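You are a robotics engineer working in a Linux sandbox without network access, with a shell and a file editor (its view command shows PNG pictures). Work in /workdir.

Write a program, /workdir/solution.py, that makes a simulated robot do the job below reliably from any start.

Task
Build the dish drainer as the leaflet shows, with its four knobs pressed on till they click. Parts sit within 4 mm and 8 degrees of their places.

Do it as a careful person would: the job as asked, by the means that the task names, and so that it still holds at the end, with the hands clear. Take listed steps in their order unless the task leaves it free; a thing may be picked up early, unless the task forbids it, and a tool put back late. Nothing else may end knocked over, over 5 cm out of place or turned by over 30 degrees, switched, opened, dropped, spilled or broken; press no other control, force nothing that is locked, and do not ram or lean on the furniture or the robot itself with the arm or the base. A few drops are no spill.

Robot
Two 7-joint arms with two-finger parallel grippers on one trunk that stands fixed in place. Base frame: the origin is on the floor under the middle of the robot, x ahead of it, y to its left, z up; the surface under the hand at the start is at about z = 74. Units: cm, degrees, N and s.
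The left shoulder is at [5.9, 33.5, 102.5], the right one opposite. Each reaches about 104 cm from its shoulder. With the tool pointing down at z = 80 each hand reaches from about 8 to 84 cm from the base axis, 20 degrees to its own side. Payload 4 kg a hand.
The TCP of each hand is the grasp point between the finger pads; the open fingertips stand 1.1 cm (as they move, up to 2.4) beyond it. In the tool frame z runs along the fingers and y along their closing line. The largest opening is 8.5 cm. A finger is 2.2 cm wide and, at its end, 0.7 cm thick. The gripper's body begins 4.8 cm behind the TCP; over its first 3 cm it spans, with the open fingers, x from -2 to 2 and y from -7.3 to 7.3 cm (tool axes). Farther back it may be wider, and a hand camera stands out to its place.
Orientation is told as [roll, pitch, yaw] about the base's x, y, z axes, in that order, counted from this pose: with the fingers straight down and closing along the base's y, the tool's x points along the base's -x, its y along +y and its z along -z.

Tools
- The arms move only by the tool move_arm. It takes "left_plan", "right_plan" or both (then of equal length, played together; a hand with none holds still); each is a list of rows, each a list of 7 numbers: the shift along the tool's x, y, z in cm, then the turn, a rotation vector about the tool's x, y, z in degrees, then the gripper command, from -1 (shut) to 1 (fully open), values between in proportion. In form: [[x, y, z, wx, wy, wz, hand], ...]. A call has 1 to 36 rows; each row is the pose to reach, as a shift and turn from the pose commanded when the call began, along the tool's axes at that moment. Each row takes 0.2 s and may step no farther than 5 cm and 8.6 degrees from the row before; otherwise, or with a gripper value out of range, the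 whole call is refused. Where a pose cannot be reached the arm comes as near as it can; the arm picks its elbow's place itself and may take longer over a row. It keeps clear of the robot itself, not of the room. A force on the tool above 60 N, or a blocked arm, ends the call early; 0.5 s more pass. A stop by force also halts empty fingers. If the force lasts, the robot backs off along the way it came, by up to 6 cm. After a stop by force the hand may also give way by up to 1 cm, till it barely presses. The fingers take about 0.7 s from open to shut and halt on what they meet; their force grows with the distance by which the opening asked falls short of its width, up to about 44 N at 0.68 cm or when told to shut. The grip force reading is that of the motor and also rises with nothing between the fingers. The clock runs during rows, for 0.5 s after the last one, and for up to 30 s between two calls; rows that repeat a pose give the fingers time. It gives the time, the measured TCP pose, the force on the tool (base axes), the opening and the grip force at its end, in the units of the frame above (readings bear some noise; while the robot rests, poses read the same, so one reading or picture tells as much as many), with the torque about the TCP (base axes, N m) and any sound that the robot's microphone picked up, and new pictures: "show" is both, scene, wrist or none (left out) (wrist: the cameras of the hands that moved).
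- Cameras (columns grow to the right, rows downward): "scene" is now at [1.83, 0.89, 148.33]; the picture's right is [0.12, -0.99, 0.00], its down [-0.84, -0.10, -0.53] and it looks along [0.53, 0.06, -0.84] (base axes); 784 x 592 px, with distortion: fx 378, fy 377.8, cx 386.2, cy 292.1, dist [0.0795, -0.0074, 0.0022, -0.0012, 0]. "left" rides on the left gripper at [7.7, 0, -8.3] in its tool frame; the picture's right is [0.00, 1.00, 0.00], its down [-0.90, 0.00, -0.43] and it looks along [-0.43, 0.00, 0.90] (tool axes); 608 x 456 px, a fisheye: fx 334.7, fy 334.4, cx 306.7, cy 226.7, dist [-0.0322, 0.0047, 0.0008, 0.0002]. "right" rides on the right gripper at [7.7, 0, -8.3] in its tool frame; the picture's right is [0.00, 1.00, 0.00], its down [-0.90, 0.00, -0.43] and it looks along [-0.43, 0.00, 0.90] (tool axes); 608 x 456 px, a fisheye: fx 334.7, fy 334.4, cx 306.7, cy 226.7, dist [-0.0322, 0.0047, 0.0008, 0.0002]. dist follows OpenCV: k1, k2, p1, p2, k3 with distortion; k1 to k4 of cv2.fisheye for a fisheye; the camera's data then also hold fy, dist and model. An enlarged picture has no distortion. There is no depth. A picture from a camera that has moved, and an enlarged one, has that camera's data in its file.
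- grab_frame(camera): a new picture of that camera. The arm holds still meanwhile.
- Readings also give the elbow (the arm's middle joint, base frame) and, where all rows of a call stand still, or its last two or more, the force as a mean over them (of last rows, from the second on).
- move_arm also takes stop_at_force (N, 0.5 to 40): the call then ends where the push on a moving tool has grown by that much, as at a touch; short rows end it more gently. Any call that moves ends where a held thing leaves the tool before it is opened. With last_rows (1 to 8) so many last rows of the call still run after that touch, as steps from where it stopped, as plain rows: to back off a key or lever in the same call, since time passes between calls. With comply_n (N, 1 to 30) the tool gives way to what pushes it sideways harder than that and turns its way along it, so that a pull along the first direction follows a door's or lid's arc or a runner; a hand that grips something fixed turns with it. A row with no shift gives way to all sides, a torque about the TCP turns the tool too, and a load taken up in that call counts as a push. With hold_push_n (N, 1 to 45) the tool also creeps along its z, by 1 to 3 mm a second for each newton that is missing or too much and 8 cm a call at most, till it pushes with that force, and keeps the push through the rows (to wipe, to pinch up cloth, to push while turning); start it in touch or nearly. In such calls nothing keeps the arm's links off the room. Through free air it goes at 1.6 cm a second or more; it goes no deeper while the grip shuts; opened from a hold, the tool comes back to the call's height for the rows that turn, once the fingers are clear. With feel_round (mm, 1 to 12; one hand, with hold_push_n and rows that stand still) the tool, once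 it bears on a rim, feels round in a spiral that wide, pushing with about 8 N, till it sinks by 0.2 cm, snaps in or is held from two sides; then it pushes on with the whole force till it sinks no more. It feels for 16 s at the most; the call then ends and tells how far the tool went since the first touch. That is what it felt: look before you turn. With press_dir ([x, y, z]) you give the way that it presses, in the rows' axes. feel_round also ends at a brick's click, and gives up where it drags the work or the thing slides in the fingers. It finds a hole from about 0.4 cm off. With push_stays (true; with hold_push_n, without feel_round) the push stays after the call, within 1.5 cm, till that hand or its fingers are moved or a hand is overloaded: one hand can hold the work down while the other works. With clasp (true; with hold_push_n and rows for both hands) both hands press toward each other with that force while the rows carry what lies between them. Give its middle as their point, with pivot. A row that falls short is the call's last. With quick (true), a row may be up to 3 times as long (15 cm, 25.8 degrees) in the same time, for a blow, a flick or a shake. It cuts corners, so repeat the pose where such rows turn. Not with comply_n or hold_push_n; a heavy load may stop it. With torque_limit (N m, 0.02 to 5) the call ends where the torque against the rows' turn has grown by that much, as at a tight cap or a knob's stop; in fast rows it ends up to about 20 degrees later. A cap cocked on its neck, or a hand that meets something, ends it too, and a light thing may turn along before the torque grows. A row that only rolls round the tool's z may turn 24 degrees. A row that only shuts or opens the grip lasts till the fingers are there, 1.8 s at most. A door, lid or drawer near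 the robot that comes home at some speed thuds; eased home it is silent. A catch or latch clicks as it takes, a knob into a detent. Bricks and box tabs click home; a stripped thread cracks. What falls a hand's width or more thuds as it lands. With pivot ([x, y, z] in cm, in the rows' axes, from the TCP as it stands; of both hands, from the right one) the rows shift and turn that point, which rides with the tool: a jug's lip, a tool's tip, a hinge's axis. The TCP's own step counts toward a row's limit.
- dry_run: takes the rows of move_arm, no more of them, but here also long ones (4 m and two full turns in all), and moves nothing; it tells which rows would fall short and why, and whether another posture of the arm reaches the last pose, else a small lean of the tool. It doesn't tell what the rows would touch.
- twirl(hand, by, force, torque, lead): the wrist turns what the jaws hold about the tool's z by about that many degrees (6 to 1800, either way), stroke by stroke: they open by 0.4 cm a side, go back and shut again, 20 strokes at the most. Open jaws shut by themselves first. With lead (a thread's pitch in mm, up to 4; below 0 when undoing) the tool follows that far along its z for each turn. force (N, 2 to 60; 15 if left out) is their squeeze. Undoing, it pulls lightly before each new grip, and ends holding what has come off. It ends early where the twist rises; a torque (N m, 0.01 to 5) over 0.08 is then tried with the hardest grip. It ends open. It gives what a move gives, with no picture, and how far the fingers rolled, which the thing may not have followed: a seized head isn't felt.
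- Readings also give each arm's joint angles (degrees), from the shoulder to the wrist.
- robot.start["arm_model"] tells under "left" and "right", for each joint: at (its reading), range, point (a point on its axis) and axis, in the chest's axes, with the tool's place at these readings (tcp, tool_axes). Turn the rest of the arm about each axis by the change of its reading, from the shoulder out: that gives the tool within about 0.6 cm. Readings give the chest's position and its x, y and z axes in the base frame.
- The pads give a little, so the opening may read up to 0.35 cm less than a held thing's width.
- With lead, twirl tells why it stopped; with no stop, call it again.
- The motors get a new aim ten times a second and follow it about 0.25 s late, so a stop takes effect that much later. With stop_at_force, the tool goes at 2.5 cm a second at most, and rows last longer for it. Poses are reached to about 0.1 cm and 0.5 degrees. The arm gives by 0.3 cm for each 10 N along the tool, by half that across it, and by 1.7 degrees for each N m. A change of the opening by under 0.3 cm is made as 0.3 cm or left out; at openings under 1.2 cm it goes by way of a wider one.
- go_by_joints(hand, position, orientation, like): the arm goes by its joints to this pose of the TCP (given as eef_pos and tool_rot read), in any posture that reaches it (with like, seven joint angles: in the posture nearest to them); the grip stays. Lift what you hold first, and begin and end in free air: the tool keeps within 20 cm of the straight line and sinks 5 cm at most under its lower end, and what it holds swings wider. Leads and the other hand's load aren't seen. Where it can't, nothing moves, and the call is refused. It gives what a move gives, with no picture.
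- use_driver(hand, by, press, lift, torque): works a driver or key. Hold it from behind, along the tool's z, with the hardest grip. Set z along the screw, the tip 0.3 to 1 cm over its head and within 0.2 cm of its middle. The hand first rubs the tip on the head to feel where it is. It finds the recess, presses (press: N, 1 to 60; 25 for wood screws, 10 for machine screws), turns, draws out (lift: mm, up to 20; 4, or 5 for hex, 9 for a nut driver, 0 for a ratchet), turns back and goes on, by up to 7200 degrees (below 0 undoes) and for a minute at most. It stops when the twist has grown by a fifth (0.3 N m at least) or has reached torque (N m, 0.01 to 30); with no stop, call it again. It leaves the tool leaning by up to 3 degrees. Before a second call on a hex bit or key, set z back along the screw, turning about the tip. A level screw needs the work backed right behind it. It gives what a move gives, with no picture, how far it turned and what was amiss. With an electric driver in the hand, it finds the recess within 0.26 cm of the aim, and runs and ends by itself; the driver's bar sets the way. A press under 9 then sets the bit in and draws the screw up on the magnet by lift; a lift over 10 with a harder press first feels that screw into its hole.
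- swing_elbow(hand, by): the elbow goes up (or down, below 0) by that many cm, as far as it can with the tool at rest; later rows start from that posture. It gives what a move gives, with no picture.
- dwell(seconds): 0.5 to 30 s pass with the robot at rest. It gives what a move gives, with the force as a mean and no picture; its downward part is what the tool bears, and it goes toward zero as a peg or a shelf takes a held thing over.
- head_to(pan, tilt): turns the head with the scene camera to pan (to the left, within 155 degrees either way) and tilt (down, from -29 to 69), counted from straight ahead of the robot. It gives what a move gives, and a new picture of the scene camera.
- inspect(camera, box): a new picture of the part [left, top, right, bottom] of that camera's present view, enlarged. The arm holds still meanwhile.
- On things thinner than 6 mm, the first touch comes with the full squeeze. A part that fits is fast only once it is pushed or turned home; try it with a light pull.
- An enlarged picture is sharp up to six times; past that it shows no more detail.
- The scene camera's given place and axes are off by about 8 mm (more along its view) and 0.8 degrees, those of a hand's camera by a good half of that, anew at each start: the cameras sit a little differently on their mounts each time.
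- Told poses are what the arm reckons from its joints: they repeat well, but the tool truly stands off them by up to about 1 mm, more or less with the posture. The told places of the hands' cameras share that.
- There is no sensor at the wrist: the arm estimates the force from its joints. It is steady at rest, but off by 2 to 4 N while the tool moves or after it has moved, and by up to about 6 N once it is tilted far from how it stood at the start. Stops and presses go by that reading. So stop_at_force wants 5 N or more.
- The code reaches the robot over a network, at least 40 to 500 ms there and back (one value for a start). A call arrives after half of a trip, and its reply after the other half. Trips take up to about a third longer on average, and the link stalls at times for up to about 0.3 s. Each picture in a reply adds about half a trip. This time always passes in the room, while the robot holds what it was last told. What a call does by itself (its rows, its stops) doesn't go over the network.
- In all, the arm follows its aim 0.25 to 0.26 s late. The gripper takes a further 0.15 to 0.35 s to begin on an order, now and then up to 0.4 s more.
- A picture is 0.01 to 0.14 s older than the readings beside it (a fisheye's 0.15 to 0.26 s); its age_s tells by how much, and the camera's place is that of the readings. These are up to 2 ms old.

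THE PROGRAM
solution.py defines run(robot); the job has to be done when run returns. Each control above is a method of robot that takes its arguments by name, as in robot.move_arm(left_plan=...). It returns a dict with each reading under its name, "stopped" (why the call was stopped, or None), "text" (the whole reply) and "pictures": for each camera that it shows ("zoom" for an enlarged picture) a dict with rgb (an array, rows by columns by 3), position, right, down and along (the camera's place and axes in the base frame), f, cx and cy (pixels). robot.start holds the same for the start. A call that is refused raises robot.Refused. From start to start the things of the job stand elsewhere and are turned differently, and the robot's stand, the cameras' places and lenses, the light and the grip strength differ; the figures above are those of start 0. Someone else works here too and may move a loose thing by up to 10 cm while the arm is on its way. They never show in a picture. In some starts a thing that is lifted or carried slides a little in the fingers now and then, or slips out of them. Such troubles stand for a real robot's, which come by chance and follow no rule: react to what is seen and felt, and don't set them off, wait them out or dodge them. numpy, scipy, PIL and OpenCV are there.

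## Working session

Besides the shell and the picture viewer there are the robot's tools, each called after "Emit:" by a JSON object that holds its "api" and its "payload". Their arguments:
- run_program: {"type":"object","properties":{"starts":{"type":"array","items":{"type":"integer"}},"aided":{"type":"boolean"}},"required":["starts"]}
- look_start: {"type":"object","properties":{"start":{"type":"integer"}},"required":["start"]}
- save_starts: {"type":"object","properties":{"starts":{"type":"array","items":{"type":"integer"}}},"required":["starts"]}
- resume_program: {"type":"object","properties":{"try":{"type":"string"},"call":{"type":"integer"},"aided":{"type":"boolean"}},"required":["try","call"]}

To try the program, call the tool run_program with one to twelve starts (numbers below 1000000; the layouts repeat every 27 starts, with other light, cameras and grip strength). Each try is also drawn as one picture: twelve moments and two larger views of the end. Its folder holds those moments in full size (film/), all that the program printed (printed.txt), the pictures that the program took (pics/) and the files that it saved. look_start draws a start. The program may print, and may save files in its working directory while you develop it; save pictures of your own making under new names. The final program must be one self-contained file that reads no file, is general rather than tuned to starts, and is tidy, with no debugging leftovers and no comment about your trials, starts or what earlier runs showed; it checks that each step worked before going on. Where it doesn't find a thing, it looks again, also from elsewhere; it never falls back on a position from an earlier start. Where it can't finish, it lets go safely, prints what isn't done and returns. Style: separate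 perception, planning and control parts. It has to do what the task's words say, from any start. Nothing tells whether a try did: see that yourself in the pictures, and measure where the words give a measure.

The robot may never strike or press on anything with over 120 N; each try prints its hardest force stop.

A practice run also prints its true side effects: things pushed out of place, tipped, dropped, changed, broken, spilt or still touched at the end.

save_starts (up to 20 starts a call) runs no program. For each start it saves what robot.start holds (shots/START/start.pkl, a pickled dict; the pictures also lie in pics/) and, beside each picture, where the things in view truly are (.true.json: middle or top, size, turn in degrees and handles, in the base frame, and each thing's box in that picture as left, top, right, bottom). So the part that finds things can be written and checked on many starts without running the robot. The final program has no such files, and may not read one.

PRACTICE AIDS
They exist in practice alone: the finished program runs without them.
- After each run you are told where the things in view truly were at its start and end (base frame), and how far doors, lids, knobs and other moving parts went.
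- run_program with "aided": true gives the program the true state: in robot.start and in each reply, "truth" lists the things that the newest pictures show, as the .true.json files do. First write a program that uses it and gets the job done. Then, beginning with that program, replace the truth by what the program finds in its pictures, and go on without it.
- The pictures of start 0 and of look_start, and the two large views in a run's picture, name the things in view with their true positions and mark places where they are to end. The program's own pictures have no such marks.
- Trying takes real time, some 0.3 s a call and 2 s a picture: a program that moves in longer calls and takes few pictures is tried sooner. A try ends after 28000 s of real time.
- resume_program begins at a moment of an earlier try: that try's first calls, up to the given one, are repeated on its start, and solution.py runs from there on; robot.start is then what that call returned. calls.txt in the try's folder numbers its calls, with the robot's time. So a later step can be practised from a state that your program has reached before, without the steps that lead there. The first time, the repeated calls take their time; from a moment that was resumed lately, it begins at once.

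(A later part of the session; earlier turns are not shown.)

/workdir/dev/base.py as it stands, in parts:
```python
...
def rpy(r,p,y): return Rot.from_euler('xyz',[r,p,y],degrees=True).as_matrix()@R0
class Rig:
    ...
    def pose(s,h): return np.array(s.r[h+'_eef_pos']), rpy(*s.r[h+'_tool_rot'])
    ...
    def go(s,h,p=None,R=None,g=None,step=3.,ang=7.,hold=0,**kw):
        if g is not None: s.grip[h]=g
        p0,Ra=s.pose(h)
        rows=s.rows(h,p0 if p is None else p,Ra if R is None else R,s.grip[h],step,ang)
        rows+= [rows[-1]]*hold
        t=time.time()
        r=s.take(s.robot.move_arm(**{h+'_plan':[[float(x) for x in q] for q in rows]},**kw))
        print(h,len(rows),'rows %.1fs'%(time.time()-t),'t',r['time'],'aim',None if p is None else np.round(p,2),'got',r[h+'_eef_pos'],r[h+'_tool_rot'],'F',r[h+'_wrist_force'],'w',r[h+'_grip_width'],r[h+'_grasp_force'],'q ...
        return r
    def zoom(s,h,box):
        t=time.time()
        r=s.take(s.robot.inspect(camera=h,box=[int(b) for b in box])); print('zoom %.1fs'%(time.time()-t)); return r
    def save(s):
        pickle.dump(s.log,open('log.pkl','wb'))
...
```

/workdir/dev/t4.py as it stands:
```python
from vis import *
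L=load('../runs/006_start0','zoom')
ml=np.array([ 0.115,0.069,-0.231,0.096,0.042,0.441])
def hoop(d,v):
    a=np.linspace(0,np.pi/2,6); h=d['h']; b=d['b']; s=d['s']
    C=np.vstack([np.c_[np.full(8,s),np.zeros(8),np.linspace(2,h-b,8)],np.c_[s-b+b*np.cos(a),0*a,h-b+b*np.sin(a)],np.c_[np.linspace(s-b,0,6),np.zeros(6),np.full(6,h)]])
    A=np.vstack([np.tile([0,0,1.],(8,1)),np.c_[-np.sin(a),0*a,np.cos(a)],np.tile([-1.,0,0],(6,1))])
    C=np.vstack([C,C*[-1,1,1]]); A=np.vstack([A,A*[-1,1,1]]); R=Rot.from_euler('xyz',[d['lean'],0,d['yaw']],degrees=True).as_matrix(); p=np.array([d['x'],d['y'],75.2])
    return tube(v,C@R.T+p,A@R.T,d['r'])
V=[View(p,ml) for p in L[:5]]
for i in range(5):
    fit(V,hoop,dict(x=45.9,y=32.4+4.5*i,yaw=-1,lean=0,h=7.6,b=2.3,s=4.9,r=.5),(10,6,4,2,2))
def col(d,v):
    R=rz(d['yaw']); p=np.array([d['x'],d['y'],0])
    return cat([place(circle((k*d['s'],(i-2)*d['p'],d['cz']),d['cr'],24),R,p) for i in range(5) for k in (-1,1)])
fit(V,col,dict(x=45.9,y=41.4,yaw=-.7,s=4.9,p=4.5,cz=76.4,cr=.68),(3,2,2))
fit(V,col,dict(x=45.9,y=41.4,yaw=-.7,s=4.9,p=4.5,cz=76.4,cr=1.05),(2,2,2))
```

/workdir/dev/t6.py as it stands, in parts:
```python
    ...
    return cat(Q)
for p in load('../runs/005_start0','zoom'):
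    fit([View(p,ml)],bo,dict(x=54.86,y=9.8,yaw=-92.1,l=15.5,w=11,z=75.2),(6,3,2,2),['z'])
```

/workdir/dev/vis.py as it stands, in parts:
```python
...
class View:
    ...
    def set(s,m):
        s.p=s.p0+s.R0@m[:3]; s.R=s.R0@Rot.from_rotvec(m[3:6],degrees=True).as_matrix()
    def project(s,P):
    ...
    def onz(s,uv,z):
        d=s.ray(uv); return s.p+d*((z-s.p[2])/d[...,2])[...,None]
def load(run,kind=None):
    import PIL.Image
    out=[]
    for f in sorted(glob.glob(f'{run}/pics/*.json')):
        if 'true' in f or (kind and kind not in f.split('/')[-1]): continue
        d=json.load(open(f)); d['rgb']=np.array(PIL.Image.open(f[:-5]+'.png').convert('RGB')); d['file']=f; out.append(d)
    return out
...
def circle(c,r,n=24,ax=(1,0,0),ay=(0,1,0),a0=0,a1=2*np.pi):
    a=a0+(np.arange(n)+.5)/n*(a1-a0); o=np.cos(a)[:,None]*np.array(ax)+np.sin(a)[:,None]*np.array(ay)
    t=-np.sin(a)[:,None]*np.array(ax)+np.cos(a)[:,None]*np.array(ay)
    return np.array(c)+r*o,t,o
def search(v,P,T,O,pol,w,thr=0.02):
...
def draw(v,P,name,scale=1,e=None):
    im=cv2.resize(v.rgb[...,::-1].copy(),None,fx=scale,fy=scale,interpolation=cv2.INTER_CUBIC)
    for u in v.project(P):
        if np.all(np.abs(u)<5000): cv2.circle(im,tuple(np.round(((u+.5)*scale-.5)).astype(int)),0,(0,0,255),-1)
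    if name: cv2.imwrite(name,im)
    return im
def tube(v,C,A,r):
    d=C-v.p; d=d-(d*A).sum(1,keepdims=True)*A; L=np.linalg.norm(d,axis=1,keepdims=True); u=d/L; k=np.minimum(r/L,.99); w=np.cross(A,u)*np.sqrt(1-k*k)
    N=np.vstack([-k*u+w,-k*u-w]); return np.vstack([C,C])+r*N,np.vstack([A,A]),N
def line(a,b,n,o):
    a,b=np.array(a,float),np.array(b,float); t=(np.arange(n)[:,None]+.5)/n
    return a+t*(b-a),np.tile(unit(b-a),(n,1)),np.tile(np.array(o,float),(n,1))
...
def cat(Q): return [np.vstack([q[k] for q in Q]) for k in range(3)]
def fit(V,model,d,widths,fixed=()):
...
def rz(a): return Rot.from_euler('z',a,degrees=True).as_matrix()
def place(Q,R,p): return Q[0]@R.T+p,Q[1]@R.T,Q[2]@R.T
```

```bash
cd /workdir/dev; cat >> vis.py <<'E'
def board(d):
    C=[]
    for a in (-1,1):
        for b in (-1,1): C+=[((a*13.8,b*9.2,77.8),.84,1,32),((a*13.8,b*9.2,77.8),1.26,-1,32)]
        for i in range(5): C+=[((1.0-i*3.2,a*4.8,77),.555,1,24),((1.0-i*3.2,a*4.8,77),.935,-1,24)]
        C+=[((8.3,a*3.6,76.6),2.86,1,48),((8.3,a*3.6,76.6),3.235,-1,48)]
    return *place(cat([circle(c,r,n) for c,r,p,n in C]),rz(d[2]),[d[0],d[1],d[3]]),np.concatenate([[p]*n for c,r,p,n in C])
def calib(pics,x):
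    V=[View(p) for p in pics]; x=np.r_[x,0,np.zeros(6)]
    for w in (8,6,4,2,2):
        P,T,O,pol=board(x); E=[]
        for v in V: v.set(x[-6:]); E.append(search(v,P,T,O,pol,w,.03))
        def res(x):
            P=board(x)[0]; r=[]
            for v,(e,n,ok) in zip(V,E): v.set(x[-6:]); r.append(((v.project(P)-e)*n).sum(1)[ok])
            return np.concatenate(r+[x[-6:]])
        s=least_squares(res,x,loss='cauchy',f_scale=max(.4,w/5)); x=s.x
    print(np.median(np.abs(s.fun)).round(3),np.round(x,3).tolist()); return x
E
cat > t7.py <<'E'
from vis import *
L=load('../runs/006_start0','zoom')
ml=calib(load('../runs/005_start0','zoom'),[54.9,9.8,-92])[4:]
mr=calib(L[7:12],[54.9,9.8,-92])[4:]
src=open('t4.py').read(); exec(src[src.index('def hoop'):])
def rt(d,v):
    R=rz(d['yaw']); p=np.array([d['x'],d['y'],0]); Q=[]
    for i in range(4):
        c=np.array([d['px']+7*i,d['py'],0]); Z=np.tile([0,0,1.],(10,1))
        Q+=[place(circle(c+[0,0,d['cz']],d[q],16),R,p) for q in ('cr','cR')]
        Q.append(place(circle(c+[0,0,d['sz']],d['r'],16),R,p))
        Q.append(tube(v,c@R.T+p+Z*np.linspace(77.5,82.5,10)[:,None],Z,d['r']))
        Q.append(tube(v,c@R.T+p+Z*np.linspace(83.3,84.7,10)[:,None],Z,d['pr']))
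        Q.append(place(circle(c+[0,0,d['tz']],d['pr'],16),R,p))
    for y in (d['y1'],d['y2']):
        for k in (-1,1):
            Q+=[place(circle((k*d['hs'],y,d['rz']),d['hr'],24),R,p),place(line((-15,y+k*d['rw'],d['rz']),(15,y+k*d['rw'],d['rz']),20,(0,1,0)),R,p)]
    return cat(Q)
V=[View(p,mr) for p in L[12:17]+L[19:]]
d=fit(V,rt,dict(x=54.9,y=-22,yaw=0,px=-10.5,py=8.5,cz=76.8,cr=1.,cR=1.35,sz=82.8,r=.8,pr=.5,tz=84.95,y1=-4,y2=-9.8,hs=13.8,rz=77,hr=.6,rw=1.2),(5,4,3,2,2),['y'])
cv2.imwrite('o.png',np.hstack([draw(V[-2],rt(d,V[-2])[0],None,1)[:,150:450],draw(V[3],rt(d,V[3])[0],None,1)]))
v=V[0]
for uv in [(139,108),(460,108),(190,428),(415,428)]: print(v.onz(np.array(uv,float),75.2).round(2))
for uv in [(161,197),(282,197),(187,378),(285,378)]: print(v.onz(np.array(uv,float),76).round(2))
v=View(L[0],ml)
for uv in [(91,150),(513,152),(143,508),(459,508)]: print(v.onz(np.array(uv,float),75.2).round(2))
E
python3 t7.py
```

```text
0.201 [54.857, 9.805, -92.113, -0.009, 0.114, 0.073, 0.485, 0.104, 0.038, 0.461]
0.186 [54.861, 9.928, -91.963, -0.377, -0.296, -0.27, 0.057, 0.202, 0.432, -0.363]
372 0.44 {'x': 45.815, 'y': 32.346, 'yaw': -0.842, 'lean': 0.018, 'h': 7.459, 'b': 2.194, 's': 4.784, 'r': 0.489}
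388 0.4 {'x': 45.871, 'y': 36.843, 'yaw': -0.814, 'lean': -0.12, 'h': 7.496, 'b': 2.241, 's': 4.8, 'r': 0.495}
395 0.46 {'x': 45.903, 'y': 41.271, 'yaw': -0.625, 'lean': -0.991, 'h': 7.496, 'b': 2.26, 's': 4.81, 'r': 0.487}
383 0.35 {'x': 45.957, 'y': 45.759, 'yaw': -0.745, 'lean': -1.208, 'h': 7.442, 'b': 2.205, 's': 4.81, 'r': 0.493}
393 0.29 {'x': 46.039, 'y': 50.372, 'yaw': -0.571, 'lean': -0.44, 'h': 7.44, 'b': 2.221, 's': 4.822, 'r': 0.485}
954 0.4 {'x': 45.918, 'y': 41.354, 'yaw': -0.676, 's': 4.812, 'p': 4.518, 'cz': 76.376, 'cr': 0.667}
965 0.42 {'x': 45.928, 'y': 41.357, 'yaw': -0.682, 's': 4.815, 'p': 4.515, 'cz': 76.276, 'cr': 0.992}
2445 0.34 {'x': 54.852, 'yaw': 0.011, 'px': -10.515, 'py': 8.645, 'cz': 76.418, 'cr': 0.989, 'cR': 0.989, 'sz': 82.748, 'r': 0.789, 'pr': 0.481, 'tz': 84.766, 'y1': -3.862, 'y2': -9.703, 'hs': 13.84, 'rz': 76.693, 'hr': 0.569, 'rw': 1.206}
[ 39.03 -34.57  75.2 ]
[ 38.93 -10.1   75.2 ]
[ 70.65 -34.36  75.2 ]
[70.58 -9.63 75.2 ]
[ 45.54 -33.6   76.  ]
[ 45.51 -23.76  76.  ]
[ 63.4  -33.62  76.  ]
[ 63.37 -23.79  76.  ]
[37.85 29.24 75.2 ]
[38.15 53.88 75.2 ]
[65.67 28.75 75.2 ]
[65.92 53.77 75.2 ]
```

View /workdir/dev/o.png

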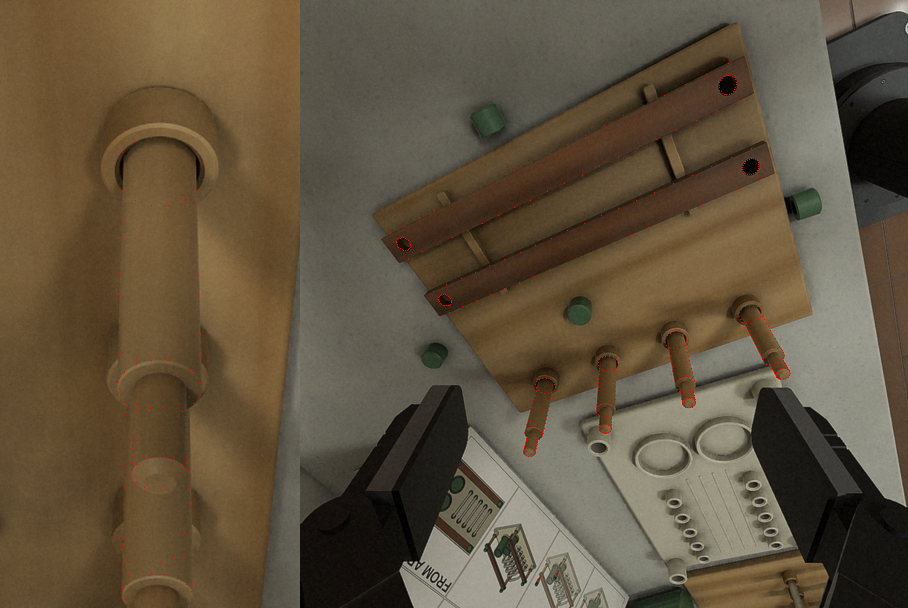

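```bash
cd /workdir
cat >> dev/base.py <<'E'
def G(w): return float(np.clip(w/4.25-1,-1,1))
def fine(g,h,p,R,n=2):
    for i in range(n):
        p0,Ra=g.pose(h)
        if np.linalg.norm(p0-p)<.025 and Rot.from_matrix(Ra.T@R).magnitude()<.002: break
        g.go(h,p,R,hold=1)
def zoomat(g,cam,P,half):
    if cam=='scene': pic=g.robot.start['pictures']['scene']; c=pic['position']; A=np.array([pic['right'],pic['down'],pic['along']]); q=A@(np.array(P)-c); u=q[:2]/q[2]; u=u*(1+.0795*(u@u))*pic['f']+[pic['cx'],pic['cy']]
    else:
        p,R=g.pose(cam); q=R.T@(np.array(P)-p)-[7.7,0,-8.3]; q=np.array([[0,1,0],[-.9025,0,-.4307],[-.4307,0,.9025]])@q; r=np.hypot(*q[:2]); t=np.arctan2(r,q[2]); u=q[:2]/r*t*(1-.032*t*t)*334.7+[306.7,226.7]
    g.zoom(cam,[max(0,u[0]-half),max(0,u[1]-half),u[0]+half,min(u[1]+half,592 if cam=='scene' else 456)])
def rz(a): return Rot.from_euler('z',a,degrees=True).as_matrix()
E
sed -i "s/'q',r\[h+'_joint angles'\],r\['stopped'\])/r['stopped'] or '',[l for l in r['text'].split('\\\\n') if not l.startswith(('left_','right_','time','chest','head','left joints','right joints'))] or '')/; s/; print('zoom %.1fs'%(time.time()-t))//; s/print(h,len(rows),'rows %.1fs'%(time.time()-t),'t',r\['time'\],/print(len(s.log),h[0],/" dev/base.py
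cat dev/base.py > solution.py; cat >> solution.py <<'E'
def run(robot):
    g=Rig(robot); h='left'
    g.go('right',[45,-35,105])
    B=np.array([54.857,9.805,0]); RB=rz(-92.11)
    for i,off in enumerate([(0,0),(0,.1),(0,.2),(.2,0),(0,.35)]):
        print('HOOP',i,off)
        H=np.array([45.92+.053*(i-2),41.354+4.5*(i-2),84.2]); R=rpy(0,0,-.68)
        g.go(h,H+[0,0,4],R,G(2.6)); fine(g,h,H+[0,0,1.],R,1)
        g.go(h,H,R); fine(g,h,H,R,2 if i==0 else 0)
        g.go(h,g=-1,hold=0)
        g.go(h,H+[0,0,10],R,step=1.5)
        if i==0: g.zoom(h,[157,150,457,450])
        T=B+RB@[1-3.2*i,0,0]+[off[0],off[1],84.2]; R=rpy(0,0,-2.11)
        g.go(h,T+[0,0,10],R); g.go(h,T+[0,0,2.4],R); fine(g,h,T+[0,0,2.4],R)
        if i<2: zoomat(g,h,T+[-4.8,0,-7],50); zoomat(g,'scene',T+[0,0,-5],55)
        r=g.go(h,T,R,step=.3,stop_at_force=8)
        if g.pose(h)[0][2]>84.8:
            g.go(h,hold=3,hold_push_n=10,feel_round=4)
        g.go(h,g=G(2.2)); g.go(h,g.pose(h)[0]+[0,0,8])
    zoomat(g,'scene',B+[0,0,77],80)
    g.save()
E
```

```text
(no output)
```

Emit:
{"api": "run_program", "payload": {"starts": [0], "aided": true}}

```text
start 0: the program ran to its end; ended at 119 s after 70 calls; force stops 0; side effects: none; picture: runs/007_start0/film.png
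truly, at the start (base frame, cm): drip board middle [55.0, 9.8, 75.9], turned -92.0 degrees; plate hoop middle [46.1, 50.4, 79.3], turned -91.0 degrees; plate hoop middle [46.1, 45.9, 79.3], turned -91.0 degrees; plate hoop middle [46.0, 41.4, 79.3], turned -91.0 degrees; plate hoop middle [46.0, 36.9, 79.3], turned -91.0 degrees; plate hoop middle [45.9, 32.4, 79.3], turned -91.0 degrees; cutlery cup middle [62.3, 45.8, 79.4], turned 126.0 degrees; cutlery cup middle [70.9, 34.7, 76.8], turned -82.0 degrees; corner post middle [44.4, -13.5, 80.2], turned -90.0 degrees; corner post middle [51.4, -13.5, 80.2], turned -90.0 degrees; corner post middle [58.4, -13.5, 80.2], turned -90.0 degrees; corner post middle [65.4, -13.5, 80.2], turned -90.0 degrees; side rail middle [54.9, -26.0, 76.5], turned 0.0 degrees; side rail middle [54.9, -31.8, 76.5], turned 0.0 degrees; post knob middle [57.6, -36.9, 75.1], turned -11.0 degrees; post knob middle [37.5, -20.7, 75.1], turned 79.0 degrees
truly, at the end (base frame, cm): drip board middle [55.0, 9.8, 75.9], turned -92.0 degrees; plate hoop middle [55.4, 21.7, 79.7], turned -92.0 degrees; plate hoop middle [55.4, 18.5, 79.7], turned -92.0 degrees; plate hoop middle [55.2, 15.3, 79.7], turned -92.0 degrees; plate hoop middle [55.1, 12.1, 79.7], turned -92.0 degrees; plate hoop middle [55.0, 8.8, 79.7], turned -92.0 degrees; cutlery cup middle [62.3, 45.8, 79.4], turned 126.0 degrees; cutlery cup middle [70.9, 34.7, 76.8], turned -82.0 degrees; corner post middle [44.4, -13.5, 80.2], turned -90.0 degrees; corner post middle [51.4, -13.5, 80.2], turned -90.0 degrees; corner post middle [58.4, -13.5, 80.2], turned -90.0 degrees; corner post middle [65.4, -13.5, 80.2], turned -90.0 degrees; side rail middle [54.9, -26.0, 76.5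], turned 0.0 degrees; side rail middle [54.9, -31.8, 76.5], turned 0.0 degrees; post knob middle [57.6, -36.9, 75.1], turned -11.0 degrees; post knob middle [37.5, -20.7, 75.1], turned 79.0 degrees
pped in row 6 (left hand): the force on the tool changed by as much as was asked; the commanded pose now lies on the row's line, as far along as the tool got ["stopped in row 6 (left hand): the force on the tool changed by as much as was asked; the commanded pose now lies on the row's line, as far along as the tool got"]
55 l aim None got [55.22, 18.39, 84.63] [-0.2, -0.2, -2.0] F [-0.6, -0.5, 1.6] w 0.96 44.3 stopped in row 4 (left hand): it sank and bears again, or is held from two sides; the commanded pose is now the measured one ['the left tool went since the first touch: [-0.11, 0.07, -1.18]', 'stopped in row 4 (left hand): it sank and bears again, or is held from two sides; the commanded pose is now the measured one']
56 l aim None got [55.22, 18.39, 84.63] [-0.1, -0.2, -2.0] F [0.1, -0.6, 0.7] w 2.21 0.0  
57 l aim [55.22 18.39 92.63] got [55.24, 18.4, 92.66] [-0.1, -0.2, -2.0] F [0.5, 0.1, -0.6] w 2.21 0.1  
HOOP 4 (0, 0.35)
58 l aim [46.03 50.35 88.2 ] got [46.07, 50.4, 88.12] [-0.5, 0.1, -0.7] F [0.4, -1.3, 0.2] w 2.6 0.1  
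59 l aim [46.03 50.35 85.2 ] got [45.99, 50.29, 85.13] [0.3, 0.0, -0.7] F [-0.2, -0.5, 1.0] w 2.6 0.1  
60 l aim [46.03 50.35 84.2 ] got [46.06, 50.34, 84.26] [0.3, 0.0, -0.7] F [-0.2, -1.7, 1.1] w 2.6 0.1  
61 l aim None got [46.04, 50.36, 84.25] [0.3, 0.0, -0.7] F [-0.2, -1.5, 1.1] w 0.99 44.2  
62 l aim [46.03 50.35 94.2 ] got [46.07, 50.43, 94.21] [-0.2, -0.3, -0.7] F [-0.5, 0.4, -0.2] w 0.99 44.0  
63 l aim [55.29 21.95 94.2 ] got [55.27, 21.92, 94.1] [0.2, 0.2, -2.0] F [-0.1, 0.5, 0.0] w 0.96 43.5  
64 l aim [55.29 21.95 86.6 ] got [55.31, 21.88, 86.61] [-0.4, 0.1, -2.1] F [0.3, 0.0, 1.4] w 0.96 43.0  
65 l aim [55.29 21.95 86.6 ] got [55.29, 22.01, 86.61] [0.2, 0.2, -2.1] F [-0.2, -0.2, 0.4] w 0.96 44.2  
66 l aim [55.29 21.95 86.6 ] got [55.29, 22.01, 86.6] [0.2, -0.3, -2.1] F [-0.8, -0.1, 0.8] w 0.96 44.2  
67 l aim [55.29 21.95 84.2 ] got [55.3, 21.83, 84.64] [0.0, -0.2, -2.1] F [1.0, -0.3, 2.3] w 0.96 44.0 stopped in row 9 (left hand): the force on the tool changed by as much as was asked; the commanded pose now lies on the row's line, as far along as the tool got ["stopped in row 9 (left hand): the force on the tool changed by as much as was asked; the commanded pose now lies on the row's line, as far along as the tool got"]
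68 l aim None got [55.27, 21.9, 84.63] [0.0, -0.2, -2.1] F [0.1, 0.5, 1.4] w 2.21 0.2  
69 l aim [55.27 21.9  92.63] got [55.26, 21.89, 92.69] [0.0, -0.3, -2.1] F [0.1, -0.6, 0.3] w 2.21 0.0
```

```bash
cd /workdir; head -58 runs/007_start0/printed.txt | sed 's/ \["stopped.*//; s/the force on the tool changed.*/TOUCH/' | cut -c1-200; cd dev; python3 -c "
from vis import *
L=load('../runs/007_start0','zoom'); print(len(L),[l['rgb'].shape for l in L])
f=lambda i: cv2.resize(L[i]['rgb'][...,::-1],(480,480))
cv2.imwrite('o.png',np.vstack([np.hstack([f(0),f(1),f(2)]),np.hstack([f(3),f(4),f(5)])]))
"
```

```text
1 r aim [ 45 -35 105] got [44.92, -34.99, 105.01] [0.2, -0.1, 0.1] F [-0.1, 1.3, 0.3] w 8.53 0.0  
HOOP 0 (0, 0)
2 l aim [45.81 32.35 88.2 ] got [45.85, 32.35, 88.24] [0.0, 0.1, -0.7] F [0.6, -0.3, -0.1] w 2.6 0.1  
3 l aim [45.81 32.35 85.2 ] got [45.8, 32.3, 85.2] [0.1, 0.1, -0.7] F [-0.3, 0.1, 1.5] w 2.6 0.1  
4 l aim [45.81 32.35 84.2 ] got [45.8, 32.4, 84.17] [0.1, 0.1, -0.7] F [-0.4, -0.9, 1.2] w 2.6 0.1  
5 l aim [45.81 32.35 84.2 ] got [45.85, 32.36, 84.22] [-0.2, -0.3, -0.7] F [-0.9, -0.6, 1.2] w 2.6 0.0  
6 l aim [45.81 32.35 84.2 ] got [45.84, 32.36, 84.2] [-0.2, -0.3, -0.7] F [-0.9, -0.5, 1.2] w 2.6 0.1  
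7 l aim None got [45.81, 32.35, 84.21] [0.2, 0.1, -0.7] F [0.9, -0.2, 1.2] w 0.96 44.0  
8 l aim [45.81 32.35 94.2 ] got [45.78, 32.39, 94.18] [-0.4, -0.1, -0.7] F [1.1, 1.8, 0.2] w 0.96 44.1  
10 l aim [54.82  8.81 94.2 ] got [54.83, 8.79, 94.06] [0.3, -0.1, -2.0] F [0.7, 1.1, 0.7] w 0.96 43.9  
11 l aim [54.82  8.81 86.6 ] got [54.81, 8.81, 86.57] [0.0, 0.0, -2.0] F [-0.1, -0.2, 0.2] w 0.96 44.0  
12 l aim [54.82  8.81 86.6 ] got [54.8, 8.81, 86.66] [0.0, 0.1, -2.0] F [0.1, -0.2, 0.0] w 0.96 44.1  
13 l aim [54.82  8.81 86.6 ] got [54.91, 8.8, 86.64] [0.0, 0.1, -2.5] F [-0.1, -1.7, -0.2] w 0.96 43.5  
16 l aim [54.82  8.81 84.2 ] got [54.83, 8.79, 84.58] [0.0, 0.1, -2.0] F [-0.7, -0.4, 2.0] w 0.96 43.9 stopped in row 9 (left hand): TOUCH
17 l aim None got [54.83, 8.78, 84.58] [0.0, 0.1, -2.0] F [-0.6, -0.7, 1.3] w 2.21 0.0  
18 l aim [54.83  8.78 92.58] got [54.79, 8.85, 92.61] [-0.1, 0.1, -2.0] F [-0.2, -0.8, 0.0] w 2.21 0.2  
HOOP 1 (0, 0.1)
19 l aim [45.87 36.85 88.2 ] got [45.87, 36.88, 88.14] [-0.3, -0.1, -0.7] F [1.2, 0.0, 0.5] w 2.6 0.0  
20 l aim [45.87 36.85 85.2 ] got [45.87, 36.76, 85.19] [0.4, 0.0, -0.7] F [-0.1, 1.7, -0.5] w 2.6 0.1  
21 l aim [45.87 36.85 84.2 ] got [45.91, 36.94, 84.26] [-0.1, -0.1, -0.7] F [0.5, -1.1, 1.8] w 2.6 0.0  
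22 l aim None got [45.88, 36.86, 84.23] [-0.1, -0.1, -0.7] F [0.4, -0.9, 1.6] w 0.99 43.8  
23 l aim [45.87 36.85 94.2 ] got [45.92, 36.94, 94.26] [-0.1, -0.1, -0.7] F [0.8, -0.5, -0.6] w 0.96 43.7  
24 l aim [54.94 12.1  94.2 ] got [54.98, 12.04, 94.04] [0.2, -0.2, -2.0] F [0.9, 0.6, 1.1] w 0.96 44.3  
25 l aim [54.94 12.1  86.6 ] got [54.82, 12.18, 86.57] [0.0, 0.2, -2.1] F [1.0, -0.8, 0.1] w 0.96 44.0  
26 l aim [54.94 12.1  86.6 ] got [54.94, 12.09, 86.62] [0.0, 0.3, -2.0] F [-0.2, -0.5, -0.7] w 0.96 43.5  
27 l aim [54.94 12.1  86.6 ] got [54.94, 12.09, 86.65] [0.1, -0.3, -2.0] F [-0.1, 0.7, -0.5] w 0.96 43.6  
30 l aim [54.94 12.1  84.2 ] got [54.94, 12.05, 84.65] [0.0, -0.1, -2.5] F [0.6, -0.3, 1.6] w 0.96 43.6 stopped in row 9 (left hand): TOUCH
31 l aim None got [54.94, 12.06, 84.65] [0.0, -0.1, -2.5] F [0.6, -0.1, 0.9] w 2.21 0.0  
32 l aim [54.94 12.06 92.65] got [54.93, 12.06, 92.63] [-0.1, 0.2, -2.5] F [0.2, -0.4, 0.7] w 2.21 0.0  
HOOP 2 (0, 0.2)
33 l aim [45.92 41.35 88.2 ] got [45.91, 41.37, 88.13] [-0.1, 0.1, -0.6] F [0.5, -0.7, 1.3] w 2.6 0.0  
34 l aim [45.92 41.35 85.2 ] got [45.91, 41.38, 85.22] [0.0, -0.3, -0.5] F [0.3, -2.0, 0.7] w 2.6 0.1  
35 l aim [45.92 41.35 84.2 ] got [45.98, 41.29, 84.22] [-0.1, 0.1, -1.1] F [0.2, -1.4, 0.4] w 2.6 0.0  
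36 l aim None got [45.95, 41.3, 84.23] [-0.1, 0.1, -1.0] F [0.0, -1.4, 0.5] w 0.99 43.7  
37 l aim [45.92 41.35 94.2 ] got [45.93, 41.33, 94.19] [0.0, 0.0, -0.5] F [0.2, 0.7, -0.4] w 0.99 43.9  
38 l aim [55.06 15.4  94.2 ] got [55.05, 15.47, 94.02] [0.2, -0.2, -2.1] F [0.9, -0.4, -0.5] w 0.96 43.4  
39 l aim [55.06 15.4  86.6 ] got [55.0, 15.37, 86.63] [0.0, 0.1, -2.1] F [-0.6, -0.3, 0.3] w 0.96 43.8  
40 l aim [55.06 15.4  86.6 ] got [55.12, 15.39, 86.66] [0.0, 0.1, -2.1] F [-0.2, -0.3, 0.5] w 0.96 43.9  
41 l aim [55.06 15.4  86.6 ] got [55.02, 15.37, 86.58] [0.0, 0.1, -2.1] F [-0.5, -0.5, 1.0] w 0.96 43.5  
42 l aim [55.06 15.4  84.2 ] got [55.08, 15.42, 84.61] [-0.1, 0.2, -2.1] F [0.0, -0.6, 2.1] w 0.96 44.4 stopped in row 8 (left hand): TOUCH
43 l aim None got [55.07, 15.44, 84.58] [0.0, 0.2, -2.1] F [0.0, -0.1, 1.0] w 2.21 0.1  
44 l aim [55.07 15.44 92.58] got [55.04, 15.4, 92.63] [0.0, -0.2, -2.1] F [0.4, -0.2, 0.2] w 2.21 0.1  
HOOP 3 (0.2, 0)
45 l aim [45.97 45.85 88.2 ] got [45.95, 45.88, 88.1] [-0.3, 0.0, -0.9] F [-0.8, -0.3, 0.7] w 2.6 0.0  
46 l aim [45.97 45.85 85.2 ] got [45.98, 45.91, 85.25] [0.4, 0.1, -0.8] F [-0.6, 0.2, 1.9] w 2.6 0.0  
47 l aim [45.97 45.85 84.2 ] got [45.91, 45.81, 84.22] [-0.1, 0.0, -0.3] F [-0.5, -1.2, 2.1] w 2.6 0.0  
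48 l aim None got [45.93, 45.84, 84.24] [-0.1, 0.0, -0.3] F [-0.6, -1.2, 2.0] w 0.99 43.8  
49 l aim [45.97 45.85 94.2 ] got [46.0, 45.92, 94.14] [0.0, -0.1, -0.8] F [0.1, -0.4, -1.3] w 0.99 43.5  
50 l aim [55.37 18.4  94.2 ] got [55.36, 18.36, 94.19] [-0.1, -0.1, -2.1] F [0.1, 0.0, 1.5] w 0.96 44.1  
51 l aim [55.37 18.4  86.6 ] got [55.38, 18.32, 86.68] [0.1, 0.1, -2.1] F [-0.5, 0.2, 0.6] w 0.96 43.8  
52 l aim [55.37 18.4  86.6 ] got [55.35, 18.47, 86.56] [0.1, 0.1, -2.1] F [-0.3, 0.3, -0.2] w 0.96 43.6  
53 l aim [55.37 18.4  86.6 ] got [55.44, 18.42, 86.56] [0.1, 0.1, -2.1] F [-0.1, -0.6, 0.0] w 0.96 43.7  
54 l aim [55.37 18.4  84.2 ] got [55.33, 18.32, 85.79] [0.0, 0.3, -2.1] F [-1.6, -0.3, 1.6] w 0.96 43.9 stopped in row 6 (left hand): TOUCH
55 l aim None got [55.22, 18.39, 84.63] [-0.2, -0.2, -2.0] F [-0.6, -0.5, 1.6] w 0.96 44.3 stopped in row 4 (left hand): it sank and bears again, or is held from two sides; the commanded pose is now t
56 l aim None got [55.22, 18.39, 84.63] [-0.1, -0.2, -2.0] F [0.1, -0.6, 0.7] w 2.21 0.0  
57 l aim [55.22 18.39 92.63] got [55.24, 18.4, 92.66] [-0.1, -0.2, -2.0] F [0.5, 0.1, -0.6] w 2.21 0.1  
HOOP 4 (0, 0.35)
58 l aim [46.03 50.35 88.2 ] got [46.07, 50.4, 88.12] [-0.5, 0.1, -0.7] F [0.4, -1.3, 0.2] w 2.6 0.1  
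6 [(608, 608, 3), (608, 608, 3), (591, 784, 3), (608, 608, 3), (591, 784, 3), (591, 784, 3)]
```

View /workdir/dev/o.png

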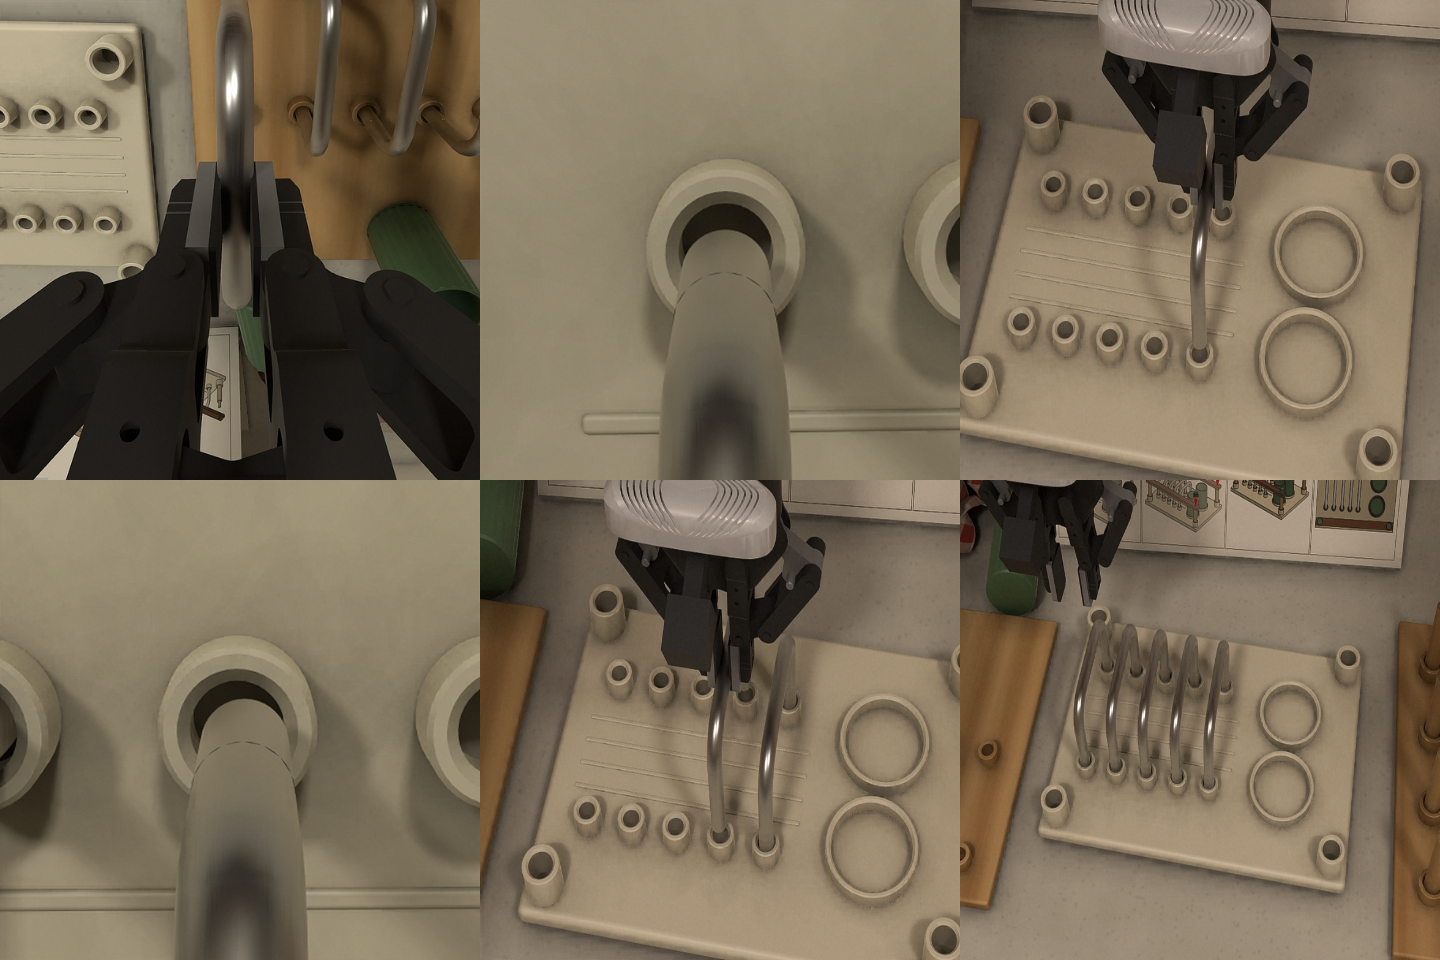

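```bash
cd /workdir
cd dev; cat > t8.py <<'E'
from vis import *
L=load('../runs/006_start0','zoom')
ml=np.array([.114,.073,.485,.104,.038,.461]); mr=np.array([-0.296, -0.27, 0.057, 0.202, 0.432, -0.363])
def cyl(d,v):
    R=Rot.from_euler('yz',[d['t'],d['yaw']],degrees=True).as_matrix(); c=np.array([d['x'],d['y'],d['z']]); a=R[:,2]
    Q=[tube(v,c+a*np.linspace(-d['h']*.9,d['h']*.7,10)[:,None],np.tile(a,(10,1)),d['r'])]
    for z,r in ((-d['h'],d['r']),(d['h'],d['rt'])):
        P,T,O=place(circle((0,0,z),r,32),R,c); k=((v.p-P)@a*np.sign(z)>0)|(((v.p-P)*O).sum(1)>0)
        k0=v.__dict__.setdefault('k%d'%np.sign(z),k); Q.append((P[k0],T[k0],O[k0]))
    return cat(Q)
for c in [(57.7,-19.5,75.8,0,0),(75,-20.4,74.6,0,0),(57.5,-36.8,74.8,90,-101),(37.45,-20.6,74.8,90,180)]:
    V=[View(p,mr) for p in L[12:16]+L[18:20]]
    d=fit(V,cyl,dict(x=c[0],y=c[1],z=c[2],t=c[3],yaw=c[4],h=.9,r=1.1,rt=.9),(6,4,3,2,2))
for c in [(62.2,45.8,79.45,0,0),(70.8,34.7,76.8,90,8)]:
    V=[View(p,ml) for p in L[:7]]
    d=fit(V,cyl,dict(x=c[0],y=c[1],z=c[2],t=c[3],yaw=c[4],h=4.25,r=2.8,rt=2.8),(8,4,3,2,2))
E
python3 t8.py
```

```text
338 0.22 {'x': 58.38, 'y': -19.552, 'z': 75.77, 't': 0.688, 'yaw': -0.087, 'h': 0.759, 'r': 1.074, 'rt': 1.086}
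275 0.17 {'x': 75.085, 'y': -20.259, 'z': 74.59, 't': -0.296, 'yaw': -0.006, 'h': 0.78, 'r': 1.054, 'rt': 1.079}
297 0.36 {'x': 57.584, 'y': -36.805, 'z': 74.905, 't': 86.194, 'yaw': -91.854, 'h': 0.871, 'r': 1.078, 'rt': 0.948}
278 0.31 {'x': 37.402, 'y': -20.632, 'z': 74.819, 't': 86.568, 'yaw': 178.167, 'h': 0.89, 'r': 1.051, 'rt': 0.93}
311 0.32 {'x': 62.304, 'y': 45.837, 'z': 79.424, 't': 0.104, 'yaw': -0.068, 'h': 4.208, 'r': 2.786, 'rt': 2.49}
164 0.32 {'x': 70.852, 'y': 34.656, 'z': 76.813, 't': 91.114, 'yaw': 8.319, 'h': 4.207, 'r': 2.799, 'rt': 2.8}
```

```bash
cd /workdir; cat dev/base.py > solution.py; cat >> solution.py <<'E'
def run(robot):
    g=Rig(robot); g.grip['left']=G(2.2)
    BB={'left':(np.array([54.857,9.805,0]),rz(-92.11)),'right':(np.array([54.861,9.928,0]),rz(-92.0))}
    def carry(h,S,Rs,T,Rt,w,up,pre,push=10,tag='',fr=True):
        print(tag); S=np.array(S,float)
        g.go(h,[*g.pose(h)[0][:2],99]); g.go(h,[*S[:2],99],Rs,G(w)); g.go(h,S+[0,0,3],Rs); g.go(h,S,Rs,step=1); g.go(h,g=-1)
        g.go(h,[*S[:2],up],Rs,step=2); g.zoom(h,[157,150,457,450])
        g.go(h,[*T[:2],up],Rt); g.go(h,T+[0,0,pre],Rt); fine(g,h,T+[0,0,pre],Rt,1)
        zoomat(g,'scene',T+[0,0,-3],80)
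        g.go(h,T-[0,0,.4],Rt,step=.3,stop_at_force=8)
        if fr and g.pose(h)[0][2]>T[2]+.25: g.go(h,hold=3,hold_push_n=push,feel_round=4)
        if not fr:
            g.go(h,hold=10,hold_push_n=12); g.go(h,hold=10,hold_push_n=30)
        g.go(h,g=G(w)); g.go(h,g.pose(h)[0]+[0,0,8])
    B,RB=BB['left']
    carry('left',[62.3,45.84,82.5],rpy(0,0,0),B+RB@[8.3,3.6,82.9],rpy(0,0,-2),7.2,97,1.8,tag='CUP')
    carry('left',[44.35,-13.5,83],rpy(0,0,0),B+RB@[-13.8,9.2,83.4],rpy(0,0,-2),3.5,97,3,tag='POST')
    carry('left',[51.35,-13.5,83],rpy(0,0,0),B+RB@[-13.8,-9.2,83.4]+[0,.2,0],rpy(0,0,-2),3.5,97,3,tag='POST off')
    g.go('left',[45,42,105])
    B,RB=BB['right']
    carry('right',[58.34,-13.36,83],rpy(0,0,0),B+RB@[13.8,9.2,83.4],rpy(0,0,-2),3.5,97,3,tag='POST')
    carry('right',[65.34,-13.36,83],rpy(0,0,0),B+RB@[13.8,-9.2,83.4]+[.2,0,0],rpy(0,0,-2),3.5,97,3,tag='POST off')
    carry('right',[54.85+3,-25.86,78.2],rpy(0,0,0),B+RB@[3,9.2,85.6],rpy(0,0,-92),4,92,3,tag='RAIL')
    carry('right',[54.85,-31.7,78.2],rpy(0,0,0),B+RB@[0,-9.2,85.6]+[.1,.1,0],rpy(0,0,-92),4,92,3,tag='RAIL')
    carry('right',[58.38,-19.55,78],rpy(0,0,0),B+RB@[13.8,9.2,87.2],rpy(0,0,-2),4,93,2,tag='KNOB',fr=False)
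    carry('right',[75.08,-20.26,76.8],rpy(0,0,0),B+RB@[13.8,-9.2,87.2]+[.1,0,0],rpy(0,0,-2),4,93,2,tag='KNOB',fr=False)
    g.go('right',[45,-35,105])
    zoomat(g,'scene',B+[0,0,80],85)
    g.save()
E
sed -i "s/r\['stopped'\] or '',\[l for/[l[:90] for/" dev/base.py solution.py
```

```text
(no output)
```

Emit:
{"api": "resume_program", "payload": {"try": "runs/007_start0", "call": 69, "aided": true}}

```text
start 0: the program crashed; ended at 138 s after 10 calls; force stops 0; side effects: drainer cup is still touched; picture: runs/008_start0/film.png
truly, at the start (base frame, cm): drip board middle [55.0, 9.8, 75.9], turned -92.0 degrees; plate hoop middle [46.1, 50.4, 79.3], turned -91.0 degrees; plate hoop middle [46.1, 45.9, 79.3], turned -91.0 degrees; plate hoop middle [46.0, 41.4, 79.3], turned -91.0 degrees; plate hoop middle [46.0, 36.9, 79.3], turned -91.0 degrees; plate hoop middle [45.9, 32.4, 79.3], turned -91.0 degrees; cutlery cup middle [62.3, 45.8, 79.4], turned 126.0 degrees; cutlery cup middle [70.9, 34.7, 76.8], turned -82.0 degrees; corner post middle [44.4, -13.5, 80.2], turned -90.0 degrees; corner post middle [51.4, -13.5, 80.2], turned -90.0 degrees; corner post middle [58.4, -13.5, 80.2], turned -90.0 degrees; corner post middle [65.4, -13.5, 80.2], turned -90.0 degrees; side rail middle [54.9, -26.0, 76.5], turned 0.0 degrees; side rail middle [54.9, -31.8, 76.5], turned 0.0 degrees; post knob middle [57.6, -36.9, 75.1], turned -11.0 degrees; post knob middle [37.5, -20.7, 75.1], turned 79.0 degrees
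truly, at the end (base frame, cm): drip board middle [55.0, 9.8, 75.9], turned -92.0 degrees; plate hoop middle [55.4, 21.7, 79.7], turned -92.0 degrees; plate hoop middle [55.4, 18.5, 79.7], turned -92.0 degrees; plate hoop middle [55.2, 15.3, 79.7], turned -92.0 degrees; plate hoop middle [55.1, 12.1, 79.7], turned -92.0 degrees; plate hoop middle [55.0, 8.8, 79.7], turned -92.0 degrees; cutlery cup middle [58.1, 1.4, 81.6], turned 123.0 degrees; cutlery cup middle [70.9, 34.7, 76.8], turned -82.0 degrees; corner post middle [44.4, -13.5, 80.2], turned -90.0 degrees; corner post middle [51.4, -13.5, 80.2], turned -90.0 degrees; corner post middle [58.4, -13.5, 80.2], turned -90.0 degrees; corner post middle [65.4, -13.5, 80.2], turned -90.0 degrees; side rail middle [54.9, -26.0, 76.5], turned 0.0 degrees; side rail middle [54.9, -31.8, 76.5], turned 0.0 degrees; post knob middle [57.6, -36.9, 75.1], turned -11.0 degrees; post knob middle [37.5, -20.7, 75.1], turned 79.0 degrees
CUP
1 l aim [55.27 21.9  99.  ] got [55.33, 21.93, 98.99] [0.0, -0.2, -2.1] F [-0.6, -0.3, 0.3] w 2.21 0.0 
2 l aim [62.3  45.84 99.  ] got [62.32, 45.86, 98.84] [-0.2, 0.3, -0.2] F [0.6, -0.7, -0.4] w 7.2 0.1 
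3 l aim [62.3  45.84 85.5 ] got [62.38, 45.76, 85.54] [0.0, 0.0, -0.2] F [0.7, -1.7, 0.2] w 7.2 0.1 
4 l aim [62.3  45.84 82.5 ] got [62.29, 45.9, 82.47] [0.0, -0.1, 0.2] F [0.3, 0.0, 1.8] w 7.2 0.1 
5 l aim None got [62.28, 45.9, 82.53] [0.0, -0.1, 0.3] F [0.2, -0.1, 1.8] w 5.51 43.2 
6 l aim [62.3  45.84 97.  ] got [62.24, 45.8, 97.04] [0.0, -0.1, 0.3] F [-1.3, 0.3, 0.5] w 5.51 43.7 
8 l aim [58.15  1.38 97.  ] got [57.98, 1.43, 96.78] [0.0, 0.2, -2.3] F [-0.2, 0.0, -0.2] w 5.51 43.4 
9 l aim [58.15  1.38 84.7 ] got [58.13, 1.34, 84.86] [0.1, -0.3, -1.8] F [-0.1, -1.0, 2.3] w 5.51 43.3 
10 l aim [58.15  1.38 84.7 ] got [58.12, 1.36, 84.62] [0.0, 0.3, -2.4] F [0.3, -0.3, 0.3] w 5.51 43.4 
Traceback (most recent call last):
  File "solution.py", line 59, in run
    carry('left',[62.3,45.84,82.5],rpy(0,0,0),B+RB@[8.3,3.6,82.9],rpy(0,0,-2),7.2,97,1.8,tag='CUP')
    ~~~~~^^^^^^^^^^^^^^^^^^^^^^^^^^^^^^^^^^^^^^^^^^^^^^^^^^^^^^^^^^^^^^^^^^^^^^^^^^^^^^^^^^^^^^^^^^
  File "solution.py", line 52, in carry
    zoomat(g,'scene',T+[0,0,-3],80)
    ~~~~~~^^^^^^^^^^^^^^^^^^^^^^^^^
  File "solution.py", line 39, in zoomat
    if cam=='scene': pic=g.robot.start['pictures']['scene']; c=pic['position']; A=np.array([pic['right'],pic['down'],pic['along']]); q=A@(np.array(P)-c); u=q[:2]/q[2]; u=u*(1+.0795*(u@u))*pic['f']+[pic['cx'],pic['cy']]
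                         ~~~~~~~~~~~~~~~~~~~~~~~~~^^^^^^^^^
KeyError: 'scene'
```

```bash
cd /workdir; sed -i "s/    g=Rig(robot); g.grip\['left'\]=G(2.2)/    g=Rig(robot); g.grip['left']=G(2.2); robot.start['pictures']=robot.grab_frame(camera='scene')['pictures']/" solution.py
```

```text
(no output)
```

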